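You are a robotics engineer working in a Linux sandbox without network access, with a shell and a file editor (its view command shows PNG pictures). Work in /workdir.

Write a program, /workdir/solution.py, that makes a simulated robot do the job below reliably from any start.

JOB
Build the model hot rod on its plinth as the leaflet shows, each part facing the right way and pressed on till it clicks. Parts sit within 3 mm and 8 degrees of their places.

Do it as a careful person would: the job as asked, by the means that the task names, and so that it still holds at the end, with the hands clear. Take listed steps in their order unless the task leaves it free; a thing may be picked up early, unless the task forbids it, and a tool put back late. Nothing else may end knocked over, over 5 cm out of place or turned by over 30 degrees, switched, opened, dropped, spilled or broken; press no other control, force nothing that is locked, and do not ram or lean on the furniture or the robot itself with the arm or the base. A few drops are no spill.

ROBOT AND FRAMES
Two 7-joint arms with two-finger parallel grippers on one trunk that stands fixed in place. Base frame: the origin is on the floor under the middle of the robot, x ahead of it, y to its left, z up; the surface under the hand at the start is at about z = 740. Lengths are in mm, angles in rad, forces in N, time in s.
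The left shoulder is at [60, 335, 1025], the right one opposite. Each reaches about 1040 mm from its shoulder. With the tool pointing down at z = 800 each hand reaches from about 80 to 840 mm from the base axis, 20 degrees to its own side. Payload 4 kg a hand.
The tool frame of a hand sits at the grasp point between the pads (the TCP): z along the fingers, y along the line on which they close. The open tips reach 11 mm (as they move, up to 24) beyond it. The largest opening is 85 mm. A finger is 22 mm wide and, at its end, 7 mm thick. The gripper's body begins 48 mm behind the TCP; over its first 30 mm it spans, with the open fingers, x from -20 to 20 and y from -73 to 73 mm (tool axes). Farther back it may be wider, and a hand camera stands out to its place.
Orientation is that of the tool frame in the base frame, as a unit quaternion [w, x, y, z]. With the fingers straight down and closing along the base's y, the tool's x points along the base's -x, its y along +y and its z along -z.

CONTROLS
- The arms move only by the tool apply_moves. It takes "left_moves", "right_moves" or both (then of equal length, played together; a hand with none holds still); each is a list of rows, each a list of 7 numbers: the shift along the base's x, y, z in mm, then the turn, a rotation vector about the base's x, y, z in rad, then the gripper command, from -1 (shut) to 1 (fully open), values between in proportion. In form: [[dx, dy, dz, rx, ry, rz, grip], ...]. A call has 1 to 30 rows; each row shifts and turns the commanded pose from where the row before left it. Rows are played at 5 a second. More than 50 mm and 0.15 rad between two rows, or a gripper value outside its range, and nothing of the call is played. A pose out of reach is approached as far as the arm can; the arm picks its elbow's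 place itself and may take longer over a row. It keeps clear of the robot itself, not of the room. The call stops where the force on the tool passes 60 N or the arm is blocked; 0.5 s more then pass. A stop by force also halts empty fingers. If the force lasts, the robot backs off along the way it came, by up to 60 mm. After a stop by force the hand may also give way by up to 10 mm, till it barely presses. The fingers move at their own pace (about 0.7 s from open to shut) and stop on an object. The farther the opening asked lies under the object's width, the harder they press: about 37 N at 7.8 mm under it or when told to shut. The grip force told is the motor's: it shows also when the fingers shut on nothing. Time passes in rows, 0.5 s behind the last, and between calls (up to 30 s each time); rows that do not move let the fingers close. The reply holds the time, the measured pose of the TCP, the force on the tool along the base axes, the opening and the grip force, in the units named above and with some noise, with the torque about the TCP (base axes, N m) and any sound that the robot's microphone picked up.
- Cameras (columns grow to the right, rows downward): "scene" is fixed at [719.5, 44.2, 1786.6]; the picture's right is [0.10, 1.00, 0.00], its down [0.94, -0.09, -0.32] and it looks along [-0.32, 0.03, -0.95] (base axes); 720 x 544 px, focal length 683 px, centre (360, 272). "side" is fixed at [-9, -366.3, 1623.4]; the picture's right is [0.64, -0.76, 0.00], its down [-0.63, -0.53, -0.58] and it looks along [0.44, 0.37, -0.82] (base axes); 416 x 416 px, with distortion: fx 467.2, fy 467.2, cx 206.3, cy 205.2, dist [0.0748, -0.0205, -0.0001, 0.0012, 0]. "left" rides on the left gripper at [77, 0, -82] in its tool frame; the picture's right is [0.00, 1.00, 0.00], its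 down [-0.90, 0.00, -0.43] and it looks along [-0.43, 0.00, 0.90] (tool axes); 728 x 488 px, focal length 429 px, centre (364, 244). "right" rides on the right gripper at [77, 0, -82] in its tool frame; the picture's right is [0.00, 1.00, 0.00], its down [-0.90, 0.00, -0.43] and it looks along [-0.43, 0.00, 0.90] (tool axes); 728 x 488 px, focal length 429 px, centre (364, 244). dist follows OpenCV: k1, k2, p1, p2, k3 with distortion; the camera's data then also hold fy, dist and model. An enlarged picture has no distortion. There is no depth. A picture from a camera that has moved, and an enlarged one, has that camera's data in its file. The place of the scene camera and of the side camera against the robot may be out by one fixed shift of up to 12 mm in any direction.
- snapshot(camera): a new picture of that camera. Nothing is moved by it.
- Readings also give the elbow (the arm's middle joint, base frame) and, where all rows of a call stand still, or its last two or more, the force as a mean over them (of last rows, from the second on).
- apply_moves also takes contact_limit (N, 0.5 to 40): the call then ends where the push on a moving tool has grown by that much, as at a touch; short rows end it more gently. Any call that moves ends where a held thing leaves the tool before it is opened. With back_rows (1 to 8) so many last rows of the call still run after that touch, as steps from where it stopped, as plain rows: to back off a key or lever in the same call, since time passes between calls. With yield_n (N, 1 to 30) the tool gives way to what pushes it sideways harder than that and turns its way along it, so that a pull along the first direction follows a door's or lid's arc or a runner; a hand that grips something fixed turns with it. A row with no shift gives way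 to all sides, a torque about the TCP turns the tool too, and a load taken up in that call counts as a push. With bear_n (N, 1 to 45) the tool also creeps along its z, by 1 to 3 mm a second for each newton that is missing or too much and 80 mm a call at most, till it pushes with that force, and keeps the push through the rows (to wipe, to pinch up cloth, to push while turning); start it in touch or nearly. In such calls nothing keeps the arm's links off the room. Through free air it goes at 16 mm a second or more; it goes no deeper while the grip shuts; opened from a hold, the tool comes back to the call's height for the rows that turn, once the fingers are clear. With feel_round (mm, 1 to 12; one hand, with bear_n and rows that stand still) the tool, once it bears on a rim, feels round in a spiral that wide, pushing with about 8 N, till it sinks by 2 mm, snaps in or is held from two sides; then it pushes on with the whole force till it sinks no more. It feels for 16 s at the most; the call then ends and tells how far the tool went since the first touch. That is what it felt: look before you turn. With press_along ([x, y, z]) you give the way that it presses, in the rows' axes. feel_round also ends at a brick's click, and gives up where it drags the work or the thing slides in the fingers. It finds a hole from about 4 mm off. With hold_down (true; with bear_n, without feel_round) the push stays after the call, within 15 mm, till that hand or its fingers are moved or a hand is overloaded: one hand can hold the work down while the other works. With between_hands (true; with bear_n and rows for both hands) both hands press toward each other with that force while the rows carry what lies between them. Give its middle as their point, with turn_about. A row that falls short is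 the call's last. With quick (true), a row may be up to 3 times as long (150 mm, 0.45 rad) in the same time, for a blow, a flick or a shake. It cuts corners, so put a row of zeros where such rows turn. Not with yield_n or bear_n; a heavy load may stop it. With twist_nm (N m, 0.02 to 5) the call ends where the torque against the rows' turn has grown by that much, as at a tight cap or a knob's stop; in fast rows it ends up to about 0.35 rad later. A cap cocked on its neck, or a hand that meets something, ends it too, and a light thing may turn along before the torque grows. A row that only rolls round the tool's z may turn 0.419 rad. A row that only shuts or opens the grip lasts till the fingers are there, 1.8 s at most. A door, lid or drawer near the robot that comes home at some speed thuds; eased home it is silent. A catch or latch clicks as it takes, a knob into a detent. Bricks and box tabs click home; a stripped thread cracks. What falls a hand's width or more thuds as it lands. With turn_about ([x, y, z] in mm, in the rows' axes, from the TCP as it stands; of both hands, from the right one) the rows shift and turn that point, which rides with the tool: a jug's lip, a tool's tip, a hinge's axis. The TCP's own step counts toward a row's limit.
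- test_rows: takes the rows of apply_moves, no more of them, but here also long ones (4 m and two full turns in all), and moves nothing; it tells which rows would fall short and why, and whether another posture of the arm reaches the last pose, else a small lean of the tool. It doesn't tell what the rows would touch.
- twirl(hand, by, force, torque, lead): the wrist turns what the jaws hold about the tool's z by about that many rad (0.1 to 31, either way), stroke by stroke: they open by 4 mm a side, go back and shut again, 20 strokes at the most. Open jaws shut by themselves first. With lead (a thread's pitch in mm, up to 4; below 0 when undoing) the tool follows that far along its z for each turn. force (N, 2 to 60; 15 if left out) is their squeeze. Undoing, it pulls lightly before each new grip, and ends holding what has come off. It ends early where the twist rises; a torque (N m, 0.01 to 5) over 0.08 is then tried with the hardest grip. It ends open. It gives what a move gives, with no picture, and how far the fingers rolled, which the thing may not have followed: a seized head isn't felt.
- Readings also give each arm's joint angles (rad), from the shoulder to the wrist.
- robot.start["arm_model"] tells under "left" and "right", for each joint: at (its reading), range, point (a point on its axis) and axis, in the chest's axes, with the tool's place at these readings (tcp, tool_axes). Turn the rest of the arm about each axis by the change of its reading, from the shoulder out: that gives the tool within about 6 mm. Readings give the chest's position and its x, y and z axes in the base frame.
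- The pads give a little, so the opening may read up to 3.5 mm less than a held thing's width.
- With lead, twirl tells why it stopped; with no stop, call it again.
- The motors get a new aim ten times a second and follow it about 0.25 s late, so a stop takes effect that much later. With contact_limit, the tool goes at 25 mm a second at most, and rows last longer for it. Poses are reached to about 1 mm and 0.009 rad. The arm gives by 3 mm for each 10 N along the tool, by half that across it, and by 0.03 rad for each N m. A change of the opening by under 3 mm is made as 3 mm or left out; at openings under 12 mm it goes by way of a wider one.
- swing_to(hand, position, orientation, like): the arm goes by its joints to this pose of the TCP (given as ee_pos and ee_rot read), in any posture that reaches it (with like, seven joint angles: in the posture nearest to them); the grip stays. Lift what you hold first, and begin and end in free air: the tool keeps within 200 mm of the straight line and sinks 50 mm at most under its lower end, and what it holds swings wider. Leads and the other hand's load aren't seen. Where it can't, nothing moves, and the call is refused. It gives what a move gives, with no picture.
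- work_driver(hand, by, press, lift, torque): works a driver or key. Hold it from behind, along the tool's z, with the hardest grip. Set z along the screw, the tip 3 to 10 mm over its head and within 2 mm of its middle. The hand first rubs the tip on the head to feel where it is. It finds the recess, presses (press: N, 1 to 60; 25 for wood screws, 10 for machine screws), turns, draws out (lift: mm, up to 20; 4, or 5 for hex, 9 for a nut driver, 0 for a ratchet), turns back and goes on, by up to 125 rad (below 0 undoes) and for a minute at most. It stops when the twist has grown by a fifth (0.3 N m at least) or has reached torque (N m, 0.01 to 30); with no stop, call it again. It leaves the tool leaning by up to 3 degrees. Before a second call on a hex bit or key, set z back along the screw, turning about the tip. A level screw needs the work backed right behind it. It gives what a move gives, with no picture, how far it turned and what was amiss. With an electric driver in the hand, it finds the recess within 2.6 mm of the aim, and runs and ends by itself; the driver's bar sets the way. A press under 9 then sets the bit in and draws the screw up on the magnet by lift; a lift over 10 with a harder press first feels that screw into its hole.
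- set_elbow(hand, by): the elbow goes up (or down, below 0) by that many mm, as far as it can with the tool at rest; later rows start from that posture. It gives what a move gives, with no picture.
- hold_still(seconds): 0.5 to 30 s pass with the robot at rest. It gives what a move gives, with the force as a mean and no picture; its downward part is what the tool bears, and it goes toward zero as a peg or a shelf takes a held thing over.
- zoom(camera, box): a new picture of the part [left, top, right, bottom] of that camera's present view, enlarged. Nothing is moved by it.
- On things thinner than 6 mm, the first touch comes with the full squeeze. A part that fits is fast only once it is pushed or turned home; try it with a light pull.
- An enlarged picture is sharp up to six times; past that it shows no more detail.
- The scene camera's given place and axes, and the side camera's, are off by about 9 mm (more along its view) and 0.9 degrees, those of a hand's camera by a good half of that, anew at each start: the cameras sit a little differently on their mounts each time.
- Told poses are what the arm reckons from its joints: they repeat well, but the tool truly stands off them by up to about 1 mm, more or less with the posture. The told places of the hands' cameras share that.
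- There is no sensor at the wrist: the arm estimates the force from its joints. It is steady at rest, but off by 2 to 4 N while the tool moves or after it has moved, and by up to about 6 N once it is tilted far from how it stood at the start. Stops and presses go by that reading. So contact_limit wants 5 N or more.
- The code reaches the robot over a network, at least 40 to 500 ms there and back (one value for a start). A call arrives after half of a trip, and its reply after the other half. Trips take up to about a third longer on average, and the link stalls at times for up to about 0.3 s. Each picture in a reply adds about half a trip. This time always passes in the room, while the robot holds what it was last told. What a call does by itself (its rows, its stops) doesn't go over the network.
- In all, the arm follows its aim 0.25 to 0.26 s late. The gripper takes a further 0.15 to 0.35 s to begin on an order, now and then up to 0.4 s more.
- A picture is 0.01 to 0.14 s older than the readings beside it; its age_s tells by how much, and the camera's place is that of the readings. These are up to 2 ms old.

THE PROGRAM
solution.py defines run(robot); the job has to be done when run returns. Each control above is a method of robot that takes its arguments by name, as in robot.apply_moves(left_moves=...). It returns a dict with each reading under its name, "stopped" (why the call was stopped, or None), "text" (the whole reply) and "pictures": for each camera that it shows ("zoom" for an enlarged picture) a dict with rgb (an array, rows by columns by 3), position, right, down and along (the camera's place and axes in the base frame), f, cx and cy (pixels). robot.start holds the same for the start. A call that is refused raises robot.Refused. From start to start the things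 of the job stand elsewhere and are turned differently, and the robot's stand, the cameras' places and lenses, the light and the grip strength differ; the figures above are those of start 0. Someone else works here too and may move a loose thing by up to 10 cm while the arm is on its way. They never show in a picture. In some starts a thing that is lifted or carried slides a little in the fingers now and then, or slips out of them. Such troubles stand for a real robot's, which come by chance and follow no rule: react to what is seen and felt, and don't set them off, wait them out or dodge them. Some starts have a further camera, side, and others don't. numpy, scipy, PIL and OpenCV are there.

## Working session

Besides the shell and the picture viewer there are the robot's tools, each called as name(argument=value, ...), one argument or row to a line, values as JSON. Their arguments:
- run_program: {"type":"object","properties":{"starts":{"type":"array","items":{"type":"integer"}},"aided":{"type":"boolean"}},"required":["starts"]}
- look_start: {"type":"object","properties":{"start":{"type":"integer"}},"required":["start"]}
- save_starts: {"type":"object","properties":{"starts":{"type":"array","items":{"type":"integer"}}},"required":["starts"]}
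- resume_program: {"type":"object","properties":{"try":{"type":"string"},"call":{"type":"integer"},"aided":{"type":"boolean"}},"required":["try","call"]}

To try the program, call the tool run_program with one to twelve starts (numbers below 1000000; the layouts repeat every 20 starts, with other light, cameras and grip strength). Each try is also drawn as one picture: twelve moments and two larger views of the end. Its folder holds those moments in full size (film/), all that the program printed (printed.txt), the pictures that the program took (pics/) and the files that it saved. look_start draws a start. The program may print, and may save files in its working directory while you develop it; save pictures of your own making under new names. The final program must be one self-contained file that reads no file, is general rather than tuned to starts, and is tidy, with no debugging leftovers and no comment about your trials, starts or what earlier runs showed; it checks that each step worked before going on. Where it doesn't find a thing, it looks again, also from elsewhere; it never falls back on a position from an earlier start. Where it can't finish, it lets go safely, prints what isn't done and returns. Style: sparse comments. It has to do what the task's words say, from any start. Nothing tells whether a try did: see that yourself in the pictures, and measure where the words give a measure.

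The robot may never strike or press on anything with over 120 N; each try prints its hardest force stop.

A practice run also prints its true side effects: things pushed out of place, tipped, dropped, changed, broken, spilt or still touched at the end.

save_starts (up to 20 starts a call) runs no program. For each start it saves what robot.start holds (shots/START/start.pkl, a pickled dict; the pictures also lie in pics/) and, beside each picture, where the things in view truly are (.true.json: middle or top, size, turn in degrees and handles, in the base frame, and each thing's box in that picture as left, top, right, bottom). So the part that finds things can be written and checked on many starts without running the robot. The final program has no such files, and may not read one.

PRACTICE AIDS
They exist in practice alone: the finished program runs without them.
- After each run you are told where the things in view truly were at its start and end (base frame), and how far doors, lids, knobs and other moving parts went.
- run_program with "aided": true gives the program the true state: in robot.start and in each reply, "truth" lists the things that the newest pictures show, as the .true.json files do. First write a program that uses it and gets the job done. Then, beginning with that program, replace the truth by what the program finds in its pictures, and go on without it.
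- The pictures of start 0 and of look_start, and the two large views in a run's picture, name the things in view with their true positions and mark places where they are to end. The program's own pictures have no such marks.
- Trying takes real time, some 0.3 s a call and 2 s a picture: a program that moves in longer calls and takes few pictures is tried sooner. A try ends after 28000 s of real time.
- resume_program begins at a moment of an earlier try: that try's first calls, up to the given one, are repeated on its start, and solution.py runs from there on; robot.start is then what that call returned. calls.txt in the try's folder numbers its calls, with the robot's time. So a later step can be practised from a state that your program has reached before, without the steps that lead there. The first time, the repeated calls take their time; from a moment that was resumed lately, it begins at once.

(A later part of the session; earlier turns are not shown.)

```bash
cd /workdir; cat src/c_vision.py src/c_zcolour.py src/d_gripper.py src/e_arm.py
```

```text
# ---------------------------------------------------------------- pictures

def sample(image, uv):
    """The image at pixel positions of shape (rows, columns, 2); zero outside it."""
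    return cv2.remap(image, np.ascontiguousarray(uv, np.float32), None, cv2.INTER_LINEAR)


def saturate(contrast):
    return contrast / (contrast + 0.035)


def contrast_along(field, normal):
    nx, ny = normal[:, :1], normal[:, 1:]
    return np.sqrt(np.maximum(field[..., 0] * (nx * nx - ny * ny) + field[..., 1] * 2 * nx * ny, 0))


class View:
    """A picture, the pose of its camera, and the solids that stand in the way in it."""

    def __init__(self, picture, correction=np.eye(4)):
        U, _, Vt = np.linalg.svd(np.array([picture[k] for k in ('right', 'down', 'along')], float).T)
        self.told = pose(picture['position'], U @ Vt)
        self.T = self.told @ correction
        self.rgb, self.f = np.ascontiguousarray(picture['rgb']), picture['f']
        self.middle = np.array([picture['cx'], picture['cy']]) - 0.5
        self.size = np.array(self.rgb.shape[1::-1])
        self.blockers = []
        self.levels = {}

    @property
    def eye(self):
        return self.T[:3, 3]

    @cached_property
    def softened(self):
        return cv2.GaussianBlur(self.rgb, (0, 0), self.f / 430)

    @cached_property
    def wood(self):
        """The colour that the table has round each 16th pixel."""
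        pixels = np.float32(self.softened[::16, ::16])
        warmth, green, _ = np.moveaxis(tints(pixels, self.hand.wood), -1, 0)
        weight = np.float32((abs(warmth) < 0.075) & (abs(green) < 0.04) & (self.free[::16, ::16] > 0))[..., None]
        spread = 25 * self.f / 16 / np.linalg.norm(self.on_level(self.size / 2, TABLE) - self.eye).clip(100, 600)
        sums = cv2.GaussianBlur(np.dstack([pixels * weight, weight]), (0, 0), spread)
        usual = self.hand.wood * np.median(pixels) / self.hand.wood.mean()
        return np.float32((sums[..., :3] + 0.02 * usual) / (sums[..., 3:] + 0.02))

    def colours(self, uv):
        return tints(sample(self.softened, uv), sample(self.wood, np.clip(uv, 0, self.size - 17) / 16))

    def project(self, points):
        q = (points - self.eye) @ self.T[:3, :3]
        depth = np.maximum(q[..., 2], 1.0)
        return q[..., :2] * (self.f / depth)[..., None] + self.middle, depth

    def rays(self, uv):
        xy = (np.asarray(uv, float) - self.middle) / self.f
        return unit(np.concatenate([xy, np.ones_like(xy[..., :1])], -1) @ self.T[:3, :3].T)

    def on_level(self, uv, z):
        rays = self.rays(uv)
        return self.eye + rays * ((z - self.eye[2]) / np.minimum(rays[..., 2:], -1e-3))

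    def shows(self, points, border=3):
        uv, _ = self.project(points)
        seen = ((uv > border) & (uv < self.size - 1 - border)).all(1)
        for solid, T in self.blockers:
            k, back = np.flatnonzero(seen), inverse(T)
            if len(k):
                seen[k] = ~solid.hides(apply(back, points[k]), apply(back, self.eye))
        return seen

    def behind(self, blockers):
        """The same view with more solids in the way."""
        view = copy(self)
        view.blockers = self.blockers + list(blockers)
        view.__dict__.pop('free', None)
        return view

    @cached_property
    def free(self):
        """255 where no blocker is in the way."""
        free = np.full(self.rgb.shape[:2], 255, np.uint8)
        for solid, T in self.blockers:
            for piece in solid.pieces:
                uv, depth = self.project(apply(T, piece))
                if depth.min() > 15:
                    cv2.fillConvexPoly(free, cv2.convexHull(uv.astype(np.int32)), 0)
        return cv2.erode(free, np.ones((15, 15)))

    def edge_field(self, level):
        """Squared relative contrast at double its direction's angle, at 1 / 2**level of the size."""
        if level not in self.levels:
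            image = self.rgb.astype(np.float32)
            for _ in range(level):
                image = cv2.pyrDown(image)
            image = cv2.GaussianBlur(image, (0, 0), 0.5 if level else 0.8)
            gx, gy = (cv2.Scharr(image, -1, *d, scale=1 / 32) for d in ((1, 0), (0, 1)))
            light = cv2.GaussianBlur(image.mean(2), (0, 0), 2.0) + 0.15 * image.mean() + 4
            field = np.dstack([(gx * gx - gy * gy).sum(2), 2 * (gx * gy).sum(2)])
            self.levels[level] = field / (light * light)[..., None]
        return self.levels[level]

    def edge_lines(self, points, tangents):
        """Pixel, image normal, and the world direction (in px per mm) that moves the edge along it."""
        uv, depth = self.project(points)
        along = unit(self.project(points + 0.1 * tangents)[0] - uv)
        normal = np.stack([-along[..., 1], along[..., 0]], -1)
        lean = -(normal * (uv - self.middle)).sum(-1) / self.f
        way = np.concatenate([normal, lean[..., None]], -1) @ self.T[:3, :3].T
        return uv, normal, way * (self.f / depth)[..., None]


def stitched(tiles):
    """Two rows of two pictures as one, with their exposures evened out."""
    def ratio(a, b):
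        return np.median((a.mean((1, 2)) + 1) / (b.mean((1, 2)) + 1))

    (a, b), (c, d) = tiles
    b = b * ratio(a[:, -2:], b[:, :2])
    c = c * ratio(a[-2:].swapaxes(0, 1), c[:2].swapaxes(0, 1))
    d = d * np.sqrt(ratio(c[:, -2:], d[:, :2]) * ratio(b[-2:].swapaxes(0, 1), d[:2].swapaxes(0, 1)))
    return np.vstack([np.hstack([a, b]), np.hstack([c, d])]).clip(0, 255).astype(np.uint8)


def visible_edges(view, shape, T):
    k = shape.seen_edges(apply(inverse(T), view.eye))
    return k[view.shows(apply(T, shape.edge_points[k]))]


def slide_onto(view, shape, T, reach):
    """The shift of the shape across the line of sight, within reach, that suits the picture best."""
    k = visible_edges(view, shape, T)
    if len(k) < 10:
        return np.zeros(3)
    uv, normal, way = view.edge_lines(apply(T, shape.edge_points[k]), shape.tangents[k] @ T[:3, :3].T)
    scale = np.linalg.norm(way, axis=1).mean()
    level = int(np.clip(np.log2(reach * scale / 10), 0, 3))
    steps = np.arange(-np.ceil(reach * scale / 2 ** level), np.ceil(reach * scale / 2 ** level) + 1)
    shifts = np.stack(np.meshgrid(steps, steps), -1).reshape(-1, 2)
    field = sample(view.edge_field(level), uv[:, None] / 2 ** level + shifts)
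    scores = shape.lengths[k] @ saturate(contrast_along(field, normal))
    return view.T[:3, :2] @ shifts[scores.argmax()] * 2 ** level / scale


class Matches:
    """The strongest image edges that lie within reach (mm) of each visible edge point of a shape."""

    def __init__(self, views, shape, T, reach, every=1):
        self.pivot = apply(T, shape.centre)
        found = [self.search(view, shape, T, reach, every) for view in views]
        self.index, self.ways, self.offsets, self.strengths, self.pixels = map(np.concatenate, zip(*found))
        self.lengths = shape.lengths[self.index] * every
        arms = apply(T, shape.edge_points[self.index]) - self.pivot
        self.jacobian = np.hstack([self.ways, np.cross(arms, self.ways)]).astype(np.float32)

    @staticmethod
    def search(view, shape, T, reach, every):
        k = visible_edges(view, shape, T)[::every]
        if not len(k):
            return k, np.zeros((0, 3)), np.zeros((0, 3)), np.zeros((0, 3)), np.zeros(0)
        uv, normal, way = view.edge_lines(apply(T, shape.edge_points[k]), shape.tangents[k] @ T[:3, :3].T)
        scale = np.linalg.norm(way, axis=1, keepdims=True)
        span = max(1.5 * reach * scale.mean(), 3)
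        level = int(np.clip(np.log2(span / 7), 0, 3))
        steps = np.arange(-np.ceil(span / 2 ** level) - 1, np.ceil(span / 2 ** level) + 2)
        field = sample(view.edge_field(level), uv[:, None] / 2 ** level + steps[:, None] * normal[:, None])
        contrast = contrast_along(field, normal)
        before, here, after = contrast[:, :-2], contrast[:, 1:-1], contrast[:, 2:]
        at = steps[1:-1] + np.clip(0.5 * (after - before) / np.maximum(2 * here - before - after, 1e-6), -1, 1)
        strength = np.where((here >= before) & (here > after), saturate(here), 0)
        best = np.arange(len(k))[:, None], np.argsort(-strength, axis=1)[:, :3]
        return k, way / scale, np.float32(at[best] * 2 ** level / scale), strength[best], 2 ** level / scale[:, 0]

    def nearest(self, steps, width):
        """For each step of the pose and each point: the offset of the edge it suits best, and how well."""
        width = np.float32(np.hypot(width, 0.55 * self.pixels))[:, None]
        misses = self.offsets - (np.float32(steps) @ self.jacobian.T)[..., None]
        suits = self.strengths * np.exp(-0.5 * np.minimum((misses / width) ** 2, 60))
        return self.offsets[np.arange(len(self.index)), suits.argmax(-1)], suits.max(-1)

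    def support(self):
        """How well each edge point is borne out by the picture, from 0 to 1."""
        return self.nearest(np.zeros(6), 0.3)[1]

    def information(self):
        return (self.jacobian.T * (self.lengths * self.support())) @ self.jacobian


def fit(views, shape, T, reaches=(3, 1.5, 0.8), stiffness=np.zeros((6, 6)), home=None, starts=24, every=1):
    """Moves the shape onto the pictures' edges, from several starts; stiffness (6x6) holds it to the pose home."""
    home = T if home is None else home
    scale = np.repeat([1, 0.6 * shape.radius], 3)
    draws = np.random.default_rng(0).normal(size=(starts, 6)) * (np.arange(starts) > 0)[:, None]
    for reach in reaches:
        m = Matches(views, shape, T, reach, every)
        away = np.r_[apply(home, shape.centre) - m.pivot, turn_vector(home[:3, :3] @ T[:3, :3].T)]
        spread = np.linalg.inv(np.diag((2.5 * scale / reach) ** 2) + stiffness / 10)
        steps = draws[:starts if reach > 1 else 1] @ np.linalg.cholesky(spread).T
        products = (m.jacobian[:, :, None] * m.jacobian[:, None]).reshape(-1, 36)
        damping = np.diag(0.5 * scale ** 2)
        for width in reach * np.array([0.35, 0.3, 0.25, 0.2, 0.2]):
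            offsets, suits = m.nearest(steps, width)
            w = np.float32(m.lengths * suits)
            H = (w @ products).reshape(-1, 6, 6) + stiffness + damping
            g = (w * offsets) @ m.jacobian + stiffness @ away + steps @ damping
            steps = np.linalg.solve(H, g[..., None])[..., 0]
        strain = np.einsum('ki,ij,kj->k', steps - away, stiffness, steps - away)
        T = nudged(T, steps[(m.nearest(steps, 0.2 * reach)[1] @ m.lengths - 0.5 * strain).argmax()], m.pivot)
    return T


def edge_support(views, shape, T):
    """Mean support of the shape's visible edges, and how many mm of them show."""
    m = Matches(views, shape, T, 0.8)
    return m.lengths @ m.support() / max(m.lengths.sum(), 1.0), m.lengths.sum()


# Warmth, greenness and log brightness against the wood: mean, spread, and the cost of another colour.
PAINTS = {
    'wood': ((0, 0.005, -0.1), (0.025, 0.02, 0.6), 0),
    'steel': ((-0.135, -0.02, 0), (0.04, 0.025, 0.7), 0.1),
    'glass': ((-0.19, -0.01, 0), (0.06, 0.03, 0.6), 0.3),
    'black': ((-0.14, -0.025, -1.0), (0.06, 0.03, 0.4), 0.5),
    'grille': ((-0.12, -0.02, -0.5), (0.07, 0.03, 0.8), 0.6),
    'white': ((-0.125, -0.02, 0.3), (0.04, 0.02, 0.4), 0.5),
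    'cream': ((-0.06, 0.01, 0.35), (0.035, 0.015, 0.4), 0.15),
    'orange': ((0.22, -0.04, -0.2), (0.08, 0.025, 0.6), 0.5),
    'blue': ((-0.42, -0.09, -0.1), (0.12, 0.04, 0.7), 0.5),
    'brass': ((0.2, 0.07, -0.3), (0.08, 0.025, 0.8), 0.5),
    'yellow': ((0.25, 0.11, -0.1), (0.09, 0.035, 0.6), 0.5),
    'green': ((-0.13, 0.17, -0.5), (0.08, 0.06, 0.6), 0.5),
    'red': ((0.35, -0.18, -0.8), (0.15, 0.07, 0.8), 0.5)}
COLOUR_WEIGHT = 0.12


def tints(rgb, wood):
    q = (rgb + np.float32(4)) / np.float32(wood + 4)
    total = q.sum(-1)
    return np.stack([(q[..., 0] - q[..., 2]) / total, 1.5 * q[..., 1] / total - 0.5, np.log(total / 3)], -1)


def likeness(colours, paint):
    mean, spread, _ = PAINTS[paint]
    return np.exp(-0.5 * (((colours - np.float32(mean)) / np.float32(spread)) ** 2).sum(-1))


def paint_evidence(colours, paint):
    """From about 1 where the colours are those of the paint to below 0 where they are not."""
    if paint not in PAINTS:
        return np.zeros(colours.shape[:-1], np.float32)
    own, cost = likeness(colours, paint), PAINTS[paint][2]
    return (1 + cost) * own / (own + likeness(colours, 'wood') + 0.1) - cost


def paint_support(views, shape, T):
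    """Mean evidence for the paints of the shape's visible faces, and how many square mm of them show."""
    total = area = 0.0
    for view in views:
        k, areas = shape.seen_spots(apply(inverse(T), view.eye))
        points = apply(T, shape.spots[k])
        seen = view.shows(points)
        if seen.any():
            paints, areas = shape.spot_paints[k[seen]], areas[seen]
            colours = view.colours(view.project(points[seen])[0][None])[0]
            total += sum(areas[paints == p] @ paint_evidence(colours[paints == p], p) for p in set(paints))
            area += areas.sum()
    return total / max(area, 1.0), area


# ---------------------------------------------------------------- the gripper

DOWN = np.diag([-1.0, 1.0, -1.0])
CAMERA = pose((76.6, 0, -82.0), frame((-np.sin(0.4451), 0, np.cos(0.4451)), (-1, 0, 0)))


def tip_reach(opening):
    """How far beyond the TCP the finger tips stand at this opening."""
    return np.sqrt(57.5 ** 2 - (opening / 2 - 5.7) ** 2) - 33.0


def link(a, b, half_width, radius):
    return np.vstack([rod((-half_width, *p), (half_width, *p), radius, 8) for p in (a, b)])


@lru_cache(None)
def gripper(opening):
    """The hand as a solid in its tool frame; the two pads come first."""
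    y, tip = opening / 2, tip_reach(opening)
    swing = 0.8 * (1 - opening / 85)
    knuckle, joint = (y + 7.5, tip - 44.5), (y + 25.5, tip - 51)
    crank = (30.6 + 31.7 * np.cos(swing - 0.117), -83.5 + 31.7 * np.sin(swing - 0.117))
    finger = [box(11, (y, y + 7.5), (tip - 37.5, tip)),
              box(7.5, (y + 7, y + 13), (tip - 38, tip - 5)),
              link(knuckle, joint, 13.5, 6.5),
              link(knuckle, (13.2, -77.5), 17, 6.5),
              link(joint, crank, 16, 6.5),
              link(crank, (30.6, -83.5), 7, 8)]
    body = [np.vstack([box(15, 22, (-49, -48)), box(20, 43, (-102, -78))]),
            lathe((0, 0, 0), Z, [(-100, 39), (-180, 39), (-215, 47), (-300, 47)], 12),
            box((-57, -30), 19, (-123, -83)),
            np.vstack([box((64, 99), 18, (-118, -83)), box((35, 36), 6, (-130, -116))]),
            box((30, 77), 47, (-172, -133))]
    return Solid([piece * [1, side, 1] for piece in finger for side in (1, -1)] + body)


@lru_cache(None)
def fingers(opening):
    """What the hand's own camera can see of it."""
    return Solid(gripper(opening).pieces[:13])


def hand_spheres(opening):
    """Rows of x, y, z and radius that cover the hand."""
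    y, tip = opening / 2, tip_reach(opening)
    sides = [(0, y + 6, tip - 9, 15), (0, y + 7, tip - 28, 16), (0, y + 16, tip - 48, 23),
             (0, 52, -74, 29), (55, 24, -152, 35)]
    return np.array([(x, s * y, z, r) for x, y, z, r in sides for s in (1, -1)] + [
        (0, 0, -72, 33), (0, 0, -120, 44), (0, 0, -170, 46), (-42, 0, -103, 30), (81, 0, -100, 29)])


# ---------------------------------------------------------------- the arms

def reading_pose(reading, hand):
    w, x, y, z = reading[hand + '_ee_rot']
    return pose(reading[hand + '_ee_pos'], Rotation.from_quat([x, y, z, w]).as_matrix())


class Arm:
    """Kinematics of one arm, for many postures at once."""

    def __init__(self, start, hand):
        model = start['arm_model'][hand]
        chest = pose(start['chest position'], np.array(start['chest axes']).T)
        self.at, self.limits = np.array(model['at']), np.array(model['range'])[:, 1]
        self.lower = np.array(model['range'])[:, 0]
        self.points = apply(chest, model['point'])
        self.axes = unit(np.array(model['axis']) @ chest[:3, :3].T)
        self.tool = chest @ pose(model['tcp'], frame(*np.array(model['tool_axes'])[[2, 1]]))
        self.skews = np.cross(np.eye(3), self.axes[:, None])

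    def forward(self, q):
        """Tool poses, and a point and the direction of each joint's axis."""
        angles = (np.atleast_2d(q) - self.at)[..., None, None]
        turns = np.eye(3) + np.sin(angles) * self.skews + (1 - np.cos(angles)) * (self.skews @ self.skews)
        n = len(angles)
        R, p = np.broadcast_to(np.eye(3), (n, 3, 3)), np.zeros((n, 3))
        points, axes = np.empty((n, 7, 3)), np.empty((n, 7, 3))
        for j in range(7):
            points[:, j], axes[:, j] = R @ self.points[j] + p, R @ self.axes[j]
            R = R @ turns[:, j]
            p = points[:, j] - R @ self.points[j]
        T = np.tile(np.eye(4), (n, 1, 1))
        T[:, :3, :3], T[:, :3, 3] = R @ self.tool[:3, :3], R @ self.tool[:3, 3] + p
        return T, points, axes

    def margin(self, q):
        """How far the joint nearest to its end is from it."""
        return np.minimum(self.limits - q, q - self.lower).min(-1)

    def solve(self, goals, q, rounds=25, ease=0.0):
        """Postures near the seeds q that reach the goals, and whether they do."""
        q = np.array(q, float)
        for k in range(rounds + 1):
            T, points, axes = self.forward(q)
            twist = Rotation.from_matrix(goals[..., :3, :3] @ T[:, :3, :3].transpose(0, 2, 1)).as_rotvec()
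            error = np.c_[(goals[..., :3, 3] - T[:, :3, 3]) / 300, twist]
            if k == rounds or (not ease and abs(error).max() < 1e-3):
                return q, np.linalg.norm(error, axis=1) < 6e-3
            Jt = np.concatenate([np.cross(axes, T[:, None, :3, 3] - points) / 300, axes], 2)
            J = Jt.transpose(0, 2, 1)
            back = Jt @ np.linalg.inv(J @ Jt + 2e-3 * np.eye(6))
            drift = ease * self.easing(q) if k < rounds - 4 else np.zeros_like(q)
            step = drift + (back @ (error - (J @ drift[..., None])[..., 0])[..., None])[..., 0]
            q += step / np.maximum(1, abs(step).max(1, keepdims=True) / 0.5)
            q = np.clip(q, self.lower + 0.02, self.limits - 0.02)

    def easing(self, q):
        """The way out of the joints' ends and toward an upright elbow."""
        push = np.maximum(0.6 - (q - self.lower), 0) - np.maximum(0.6 - (self.limits - q), 0)
        push[:, 2] -= 0.15 * q[:, 2]
        return push
```

```bash
cd /workdir; cat src/f_hand.py src/g_layout.py
```

```text
# ---------------------------------------------------------------- the hands

STIFFNESS = 1.9  # N/mm, of an arm that presses on something
TRUNK = Solid([rod((x, y, TABLE), (x, y, top), radius, 12)
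               for x, y, top, radius in ((-30, 0, 1800, 85), (60, 335, 1080, 55), (60, -335, 1080, 55))])


class Trouble(Exception):
    """A step did not go as planned."""


class NoWay(Trouble):
    """An arm cannot get to where it is wanted."""


class Lost(Trouble):
    """A part cannot be found."""


class Unclear(Trouble):
    """A picture does not show how a part is held."""


class Hand:
    """One arm with its gripper and camera."""

    def __init__(self, cell, name):
        self.cell, self.name, self.arm = cell, name, Arm(cell.reading, name)
        self.side = 1 if name == 'left' else -1
        self.correction, self.wood = np.eye(4), None
        self.command, self.refused, self.parked = 85.0, [], self.q
        self.bias, self.effort = np.zeros(3), 0
        self.held, self.hold, self.width = None, None, 0.0
        self.seeds = np.random.default_rng(1).uniform(self.arm.lower, self.arm.limits, (400, 7))
        self.seeds[:, 1] = abs(self.seeds[:, 1]) * 0.6
        self.seeds[:, 0] *= 0.4
        self.seeds[:, 2] *= 0.5

    @property
    def other(self):
        return self.cell.hands[HANDS[self.side > 0]]

    @property
    def T(self):
        return reading_pose(self.cell.reading, self.name)

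    @property
    def q(self):
        return np.array(self.cell.reading[self.name + '_joint angles'])

    @property
    def opening(self):
        return float(np.clip(self.cell.reading[self.name + '_grip_width'], 0, 85))

    @property
    def force(self):
        return np.array(self.cell.reading[self.name + '_ft_force'])

    @property
    def is_empty(self):
        return self.opening < max(self.width - 8, 1.5)

    @property
    def load(self):
        return [(self.held.kind.shape, self.T @ self.hold)] if self.held else []

    @property
    def own_spheres(self):
        """Spheres round the hand and its load, in the tool frame."""
        spheres = hand_spheres(self.opening)
        if self.held:
            shape = self.held.kind.shape
            spheres = np.vstack([spheres, np.r_[apply(self.hold, shape.centre), shape.radius]])
        return spheres

    def spheres(self, q):
        """Centres and radii of spheres round the hand, its load and the arm, for each posture."""
        T, joints, _ = self.arm.forward(q)
        local = self.own_spheres
        links = [joints[:, a] + t * (joints[:, b] - joints[:, a])
                 for a, b, n in ((6, 5, 2), (5, 3, 6), (3, 1, 6)) for t in np.arange(n) / n]
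        centres = local[:, :3] @ T[:, :3, :3].transpose(0, 2, 1) + T[:, None, :3, 3]
        radii = np.r_[local[:, 3], 44, 48, 58, [50] * 5, 66, [52] * 5]
        return np.concatenate([centres, np.stack(links, 1)], 1), radii

    def clearance(self, q, low=False, other_q=None):
        """Room to the things, the other arm and the trunk; in low postures the hand itself is among the things."""
        centres, radii = self.spheres(q)
        room = self.cell.room(centres, 30 if low else CLUTTER) - radii
        theirs, their_radii = self.other.spheres(self.other.q if other_q is None else other_q)
        apart = np.linalg.norm(centres[:, :, None] - theirs.reshape(-1, 3), axis=3) - np.tile(their_radii, len(theirs))
        barred = [80 * np.linalg.norm(q - posture, axis=1) - 10 for posture in self.refused]
        trunk = TRUNK.distance(centres[:, :-7].reshape(-1, 3)).reshape(len(centres), -1) - radii[:-7]
        return np.min([room[:, -12 if low else 0:].min(1), (apart.min(2) - radii).min(1), trunk.min(1), *barred], 0)

    def strain(self, q):
        """What speaks against a posture: joints near their ends, a straight arm, a low elbow, a flipped wrist, a long way."""
        elbow = self.arm.forward(q)[1][:, 3]
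        return (40 * np.maximum(0.45 - self.arm.margin(q), 0) ** 2 + 3 * np.maximum(0.7 - q[:, 3], 0)
                + np.maximum(1330 - elbow[:, 2], 0) / 120 + np.maximum(230 - self.side * elbow[:, 1], 0) / 80
                + 3 * np.clip(0.25 - q[:, 5], 0, 0.5) + 0.12 * abs(q - self.q).sum(1))

    def postures(self, goals, seeds=8, room=8, low=False, other_q=None):
        """For each tool pose the easiest clear posture and its strain (inf if there is none)."""
        goals = np.reshape(goals, (-1, 4, 4))
        starts = np.vstack([self.q, self.seeds[:seeds - 1]])
        q, reached = self.arm.solve(np.repeat(goals, seeds, 0), np.tile(starts, (len(goals), 1)), 30, ease=0.35)
        cost = np.full(len(q), np.inf)
        k = np.flatnonzero(reached & (self.arm.margin(q) > 0.08))
        if len(k):
            cost[k] = np.where(self.clearance(q[k], low, other_q) > room, self.strain(q[k]), np.inf)
        best = np.arange(len(goals)) * seeds + cost.reshape(-1, seeds).argmin(1)
        return q[best], cost[best]

    def above(self, tools):
        """The tool poses, each raised into free air."""
        local, raised, lifts = self.own_spheres, np.array(tools), np.arange(0, 260, 10)
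        centres = local[:, :3] @ raised[:, :3, :3].transpose(0, 2, 1) + raised[:, None, :3, 3]
        free = (self.cell.room(centres + lifts[:, None, None, None] * Z) - local[:, 3]).min(2) > 12
        raised[:, 2, 3] += lifts[np.where(free.any(0), free.argmax(0), -1)]
        return raised

    def access(self, tools, backs, other_q=None):
        """For tool poses among the things: postures in free air and down there, and their strain."""
        low, strain = self.postures(tools, low=True, other_q=other_q)
        entries = np.array(tools)
        entries[:, :3, 3] += backs
        high, reached = self.arm.solve(self.above(entries), low)
        reached &= (self.arm.margin(high) > 0.08) & (self.clearance(high, other_q=other_q) > 6)
        return high, low, np.where(reached & (abs(high - low).max(1) < 1), strain, np.inf)

    def is_clear(self, a, b, room):
        """Whether the swing between two postures keeps its distance, less so near its ends."""
        q = np.linspace(a, b, int(abs(b - a).max() / 0.05) + 3)
        found = self.clearance(q)
        tool = self.spheres(q)[0][:, :2].mean(1)
        allowed = [found[k] - 3 + 0.15 * np.linalg.norm(tool - tool[k], axis=1) for k in (0, -1)]
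        return bool((found >= np.minimum(room, np.minimum(*allowed))).all())

    def detours(self, ends):
        """Postures to pass through: the ends drawn back in several ways, and others at random."""
        ways = np.array([(0, 0, 30), (-30, 0, 70), (-80, 0, 150), (0, 120, 30), (-120, 100, 220), (-60, 260, 120)]) * (1, self.side, 1)
        goals = np.array([shifted(T, way) for T in self.arm.forward(ends)[0] for way in ways])
        drawn, reached = self.arm.solve(goals, np.repeat(ends, len(ways), 0))
        scatter = np.random.default_rng(0).normal(size=(50, 7)) * np.linspace(0.3, 1, 50)[:, None]
        others = ends.mean(0) + scatter * [0.6, 0.5, 0.6, 0.5, 1, 1, 0.5]
        return np.vstack([drawn[reached], np.clip(others, self.arm.lower + 0.2, self.arm.limits - 0.2)])

    def exposure(self, q):
        """How far above or beside the middle of the table a load is in these postures."""
        away = self.arm.forward(q.reshape(-1, 7))[0][:, :3, 3] - self.cell.plinth[:3, 3]
        return np.maximum(abs(away) - (130, 480, 170), 0).sum(1).reshape(q.shape[:-1]) / 100

    def route(self, goal, room=25):
        """Postures that lead to the goal, the goal last."""
        ends = np.array([self.q, goal])
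        if self.is_clear(*ends, room):
            return [goal]
        vias = self.detours(ends)
        stops, clear = np.vstack([ends, vias[self.clearance(vias) > room]]), set()
        lengths = np.linalg.norm((stops[:, None] - stops) * [1, 1, 1, 1, 0.6, 0.6, 0.3], axis=2) + 0.2
        if self.held:
            lengths += 2 * self.exposure(stops) + 3 * self.exposure((stops[:, None] + stops) / 2)
        while (after := dijkstra(lengths, indices=1, return_predecessors=True)[1])[0] >= 0:
            path = [0]
            while path[-1] != 1 and ((leg := (path[-1], after[path[-1]])) in clear or self.is_clear(*stops[list(leg)], room)):
                clear.add(leg)
                path.append(leg[1])
            if path[-1] == 1:
                return stops[path[1:]]
            lengths[leg] = lengths[leg[::-1]] = 0
        raise NoWay(f'no clear way for the {self.name} arm')

    def swing(self, goal, splits=2):
        T = self.arm.forward(goal)[0][0]
        path = self.arm.forward(np.linspace(self.q, goal, 9))[0][:, :3, 3]
        if splits == 0 or np.linalg.norm(path - np.linspace(path[0], path[-1], 9), axis=1).max() < 60:
            x, y, z, w = Rotation.from_matrix(T[:3, :3]).as_quat()
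            try:
                stopped = self.cell.call('swing_to', hand=self.name, position=T[:3, 3].tolist(),
                                         orientation=[w, x, y, z], like=goal.tolist())['stopped']
                if stopped:
                    raise Trouble(f'the {self.name} arm was stopped: {stopped}')
                return
            except self.cell.robot.Refused:
                if splits == 0:
                    self.refused.append((self.q + goal) / 2)
                    raise
        self.swing((self.q + goal) / 2, splits - 1)
        self.swing(goal, splits - 1)

    def travel(self, goal):
        """Goes to a posture through free air, by another way where a swing is refused."""
        for _ in range(4):
            with suppress(self.cell.robot.Refused):
                for stop in self.route(goal):
                    self.swing(stop)
                return
            note('refused', self.refused[-1], goal)
        raise NoWay(f'the {self.name} arm finds no way')

    def rows(self, shift, twist=np.zeros(3), step=30.0, count=1):
        n = int(max(count, np.ceil(np.linalg.norm(shift) / step), np.ceil(np.linalg.norm(twist) / 0.12)))
        return [(np.r_[shift, twist] / n).tolist() + [self.command / 42.5 - 1]] * n

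    def play(self, rows, **options):
        while True:
            reply = self.cell.call('apply_moves', **{self.name + '_moves': rows[:30]}, **options)
            rows = rows[30:]
            if reply['stopped'] or not rows:
                return reply

    def move(self, T, step=30.0, **options):
        """Goes to a tool pose in a straight line."""
        now = self.T
        twist = turn_vector(T[:3, :3] @ now[:3, :3].T)
        return self.play(self.rows(T[:3, 3] - now[:3, 3], twist, step), **options)

    def glide(self, T, touch=None):
        """A straight move that has to arrive; with touch it gives up at that much contact."""
        reply = self.move(T, **({'contact_limit': touch} if touch else {}))
        if reply['stopped'] or gap(self.T, T)[0] > 4:
            raise Trouble(f'the {self.name} hand did not get through: {reply["stopped"] or "out of reach"}')

    def shift(self, by, step=30.0, **options):
        return self.play(self.rows(np.asarray(by, float), step=step), **options)

    def feed(self, goal, way, unloaded, force):
        """Moves along a way toward a pose till the push reaches a force; gives how far short of it the hand stays."""
        if (short := (goal[:3, 3] - self.T[:3, 3]) @ way) > 5:
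            self.shift((short + 1) * way, step=1.0, contact_limit=6)
        for _ in range(25):
            short = (goal[:3, 3] - self.T[:3, 3]) @ way
            if short < 1.2 or (unloaded - self.force) @ way > force:
                break
            self.shift(1.8 * way, step=0.9)
        note('fed', short, self.T[:3, 3] - goal[:3, 3], self.force)
        return short

    def withdraw(self):
        """Rises into free air; an empty hand first takes its weight off and backs out along its fingers."""
        if self.force[2] > 15:
            self.shift(self.force[2] / STIFFNESS * Z, step=5.0)
        if not self.held and self.above([self.T])[0, 2, 3] > self.T[2, 3] + 15:
            self.move(self.T @ pose(-40 * Z), step=10.0)
        self.move(self.above([self.T])[0])

    def set_opening(self, opening):
        self.command = float(np.clip(opening, 0, 85))
        return self.play(self.rows(np.zeros(3), count=3))

    def zoom(self, point, radius, tiles):
        """The view round a point, put together from tiles x tiles enlarged pictures."""
        wide = self.cell.robot.start['pictures'][self.name]
        size = np.array(wide['rgb'].shape[1::-1])
        q = apply(inverse(self.T @ CAMERA @ self.correction), point)
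        eighths = np.clip(np.ceil(16 * wide['f'] * radius / q[2] / size[1] / tiles), 1, 8 // tiles)
        tile = (size * eighths / 8).astype(int)
        middle = wide['f'] * q[:2] / q[2] + [wide['cx'], wide['cy']]
        corner = np.clip(middle - tile * tiles / 2, 0, size - tile * tiles).astype(int)
        boxes = [[np.r_[corner + tile * (i, j), corner + tile * (i + 1, j + 1)].tolist() for i in range(tiles)]
                 for j in range(tiles)]
        grid = [[self.cell.robot.zoom(camera=self.name, box=b)['pictures']['zoom'] for b in row] for row in boxes]
        return grid[0][0] if tiles == 1 else dict(grid[0][0], rgb=stitched([[p['rgb'] for p in row] for row in grid]))

    def look(self, point=None, radius=None, tiles=1, settle=True):
        """A picture from this hand: the whole view, or enlarged round a point."""
        if settle:
            self.cell.call('hold_still', seconds=0.5)
        if point is None:
            picture = self.cell.robot.snapshot(camera=self.name)['pictures'][self.name]
        else:
            picture = self.zoom(point, radius, tiles)
        view = View(picture, self.correction)
        view.hand, view.tool = self, self.T
        view.blockers = [(fingers(round(self.opening)), self.T), (gripper(round(self.other.opening)), self.other.T)]
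        return view

    def go_any(self, goals):
        """Travels to the easiest of these tool poses, if there is one."""
        q, cost = self.postures(np.array(goals), seeds=5, room=25)
        for k in np.argsort(cost)[:3]:
            if cost[k] < 9:
                try:
                    self.travel(q[k])
                    return True
                except NoWay:
                    continue
        return False

    def go_view(self, point, direction, distance, rolls=(0, 0.4, -0.4, np.pi), high=0.1):
        """Takes the camera to where it sees the point along the direction, high in its picture."""
        eye, axes = point - distance * unit(direction), frame(direction, X)
        return self.go_any([pose(eye, axes @ turn(roll * Z) @ turn(-high * X)) @ inverse(CAMERA) for roll in rolls])

    def park(self):
        place = np.array([300, 450 * self.side, 1030])
        if np.linalg.norm(self.T[:3, 3] - place) > 20:
            self.go_any([pose(place, turn(a * Z) @ DOWN) for a in np.arange(8) * np.pi / 4])
        self.parked = self.q


# ---------------------------------------------------------------- finding the big things

def table_grid(middle, half, cell):
    spans = [m + np.arange(-h, h + cell, cell) for m, h in zip(middle, half)]
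    return np.stack(np.meshgrid(*spans, indexing='ij'), -1)


def on_grid(view, image, grid, z):
    return sample(image, view.project(np.dstack([grid, np.full(grid.shape[:2], z)]))[0])


def level_edges(views, grid, z):
    """Edge directions (at the double angle) on which the pictures agree at this height."""
    total, count = 0, 0
    for view in views:
        image = on_grid(view, view.softened, grid, z).astype(np.float32)
        valid = cv2.erode(on_grid(view, view.free, grid, z), np.ones((5, 5))) > 0
        gx, gy = (cv2.Scharr(image, -1, *d, scale=1 / 32) for d in ((0, 1), (1, 0)))
        field = np.dstack([(gx * gx - gy * gy).sum(2), 2 * (gx * gy).sum(2)])
        size = np.linalg.norm(field, axis=2) + 1e-6
        weight = saturate(0.4 * np.sqrt(size) / (image.mean(2) + 15)) * valid / size
        total, count = total + field * weight[..., None], count + valid
    return cv2.GaussianBlur(np.float32(total / (count[..., None] + 0.3)), (0, 0), 1.3)


def sweep(views, shape, middle, half, degrees, count, cell=3.0):
    """The likeliest upright poses of a big shape within a patch of the table, by its level edges."""
    k = shape.seen_edges(np.array([-900.0, 0, 3000]))
    k = k[abs(shape.tangents[k, 2]) < 0.1]
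    heights = (shape.edge_points[k, 2] / 8).round() * 8
    reach = int(np.linalg.norm(shape.corners[:, :2], axis=1).max() / cell) + 2
    grid = table_grid(middle, np.add(half, reach * cell), cell)
    scores = 0
    for height in np.unique(heights):
        level = k[heights == height]
        if shape.lengths[level].sum() < 0.06 * shape.lengths[k].sum():
            continue
        field, found = level_edges(views, grid, TABLE + shape.edge_points[level, 2].mean()), []
        for yaw in np.radians(degrees):
            R = turn(yaw * Z)
            cells = (shape.edge_points[level] @ R.T / cell).round().astype(int) + reach
            angle = 2 * np.arctan2(*(shape.tangents[level] @ R.T).T[1::-1])
            kernel = np.zeros((2 * reach + 1, 2 * reach + 1, 2), np.float32)
            weights = -np.c_[np.cos(angle), np.sin(angle)] * shape.lengths[level, None]
            np.add.at(kernel, (cells[:, 0], cells[:, 1]), weights)
            found.append(cv2.matchTemplate(field, kernel, cv2.TM_CCORR))
        scores = scores + np.array(found)
    poses = []
    for _ in range(count):
        a, i, j = np.unravel_index(scores.argmax(), scores.shape)
        poses.append(pose((*grid[i + reach, j + reach], TABLE), turn(np.radians(degrees[a]) * Z)))
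        scores[max(a - 3, 0):a + 4, max(i - 8, 0):i + 9, max(j - 8, 0):j + 9] = -np.inf
    return poses


def springs(shifts, turns, R=np.eye(3)):
    """The stiffness for a fit in which a pose is trusted to so many mm and rad, in the axes R."""
    axes = np.kron(np.eye(2), R)
    return axes @ np.diag(10 / np.r_[shifts * np.ones(3), turns * np.ones(3)] ** 2) @ axes.T


ON_TABLE = springs((50, 50, 0.6), (0.002, 0.002, 1))


def best_of(found):
    return max(found, key=lambda pair: pair[0])


def best_fit(views, shape, guesses):
    """The support and the pose of the guess that fits the pictures best."""
    fitted = [fit(views, shape, T, (8, 3, 1.5), ON_TABLE, starts=8) for T in guesses]
    return best_of((firm(*edge_support(views, shape, T)), T) for T in fitted)


def firm(support, length):
    return support * length / (length + 200)


def rough_fit(view, shape, T):
    """Where a shape is according to a camera that may still be out by a centimetre."""
    T = shifted(T, slide_onto(view, shape, T, 14))
    return fit([view], shape, T, (6, 3, 1.5), springs(6, (0.012, 0.012, 0.05)), starts=12, every=2)


def share_shown(view, shape, T):
    return view.shows(apply(T, shape.edge_points[::10])).mean()


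def rough_support(views, shape, T):
    found = [edge_support([view], shape, rough_fit(view, shape, T))
             for view in views if share_shown(view, shape, T) > 0.3]
    return sum(s * length for s, length in found) / (sum(length for _, length in found) + 200)


def carried(arm):
    """The step of a point at the end of this arm, for a step at its root."""
    return np.block([[np.eye(3), np.cross(arm, np.eye(3))], [np.zeros((3, 3)), np.eye(3)]])


def calibrate(views, T):
    """Finds how each hand's camera sits on its mount, and the plinth's pose, from views of the chassis."""
    hands = list({view.hand.name: view.hand for view in views}.values())
    for rough in (True, False, False):
        pivot, rows = apply(T, CHASSIS.centre), []
        for view in views:
            view.T = view.told @ view.hand.correction
            own = rough_fit(view, CHASSIS, T) if rough else fit([view], CHASSIS, T, (2, 0.8), springs(3, 0.008))
            seen = np.r_[apply(own, CHASSIS.centre) - pivot, turn_vector(own[:3, :3] @ T[:3, :3].T)]
            J = np.hstack([np.eye(6)] + [-carried(pivot - view.eye) @ np.kron(np.eye(2), view.T[:3, :3])
                                         * (hand is view.hand) for hand in hands])
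            slip = carried(pivot - view.tool[:3, 3]) * np.repeat([0.5, 0.0012], 3)
            noise = np.linalg.inv(Matches([view], CHASSIS, own, 0.8).information() / 30 + springs(60, 0.2))
            rows.append((J, np.linalg.inv(noise + slip @ slip.T + np.diag([0, 0, 0, 1e-5, 1e-5, 0])), seen))
        prior = np.r_[0, 0, 10, 1e7, 1e7, 0, np.tile(np.repeat([0.05, 1e4], 3), len(hands))]
        away = np.r_[0, 0, TABLE - T[2, 3], np.cross(T[:3, 2], Z), -np.ravel(
            [np.r_[hand.correction[:3, 3], turn_vector(hand.correction[:3, :3])] for hand in hands])]
        trust = np.ones(len(rows))
        for _ in range(6):
            H = np.diag(prior) + sum(t * J.T @ W @ J for t, (J, W, _) in zip(trust, rows))
            step = np.linalg.solve(H, prior * away + sum(t * J.T @ W @ seen for t, (J, W, seen) in zip(trust, rows)))
            trust = [1 / (1 + (seen - J @ step) @ W @ (seen - J @ step) / 12) for J, W, seen in rows]
        T = nudged(T, step[:6], pivot)
        for hand, own in zip(hands, step[6:].reshape(-1, 6)):
            hand.correction = hand.correction @ pose(own[:3], turn(own[3:]))
    return T, [seen - J @ step for J, W, seen in rows]
```

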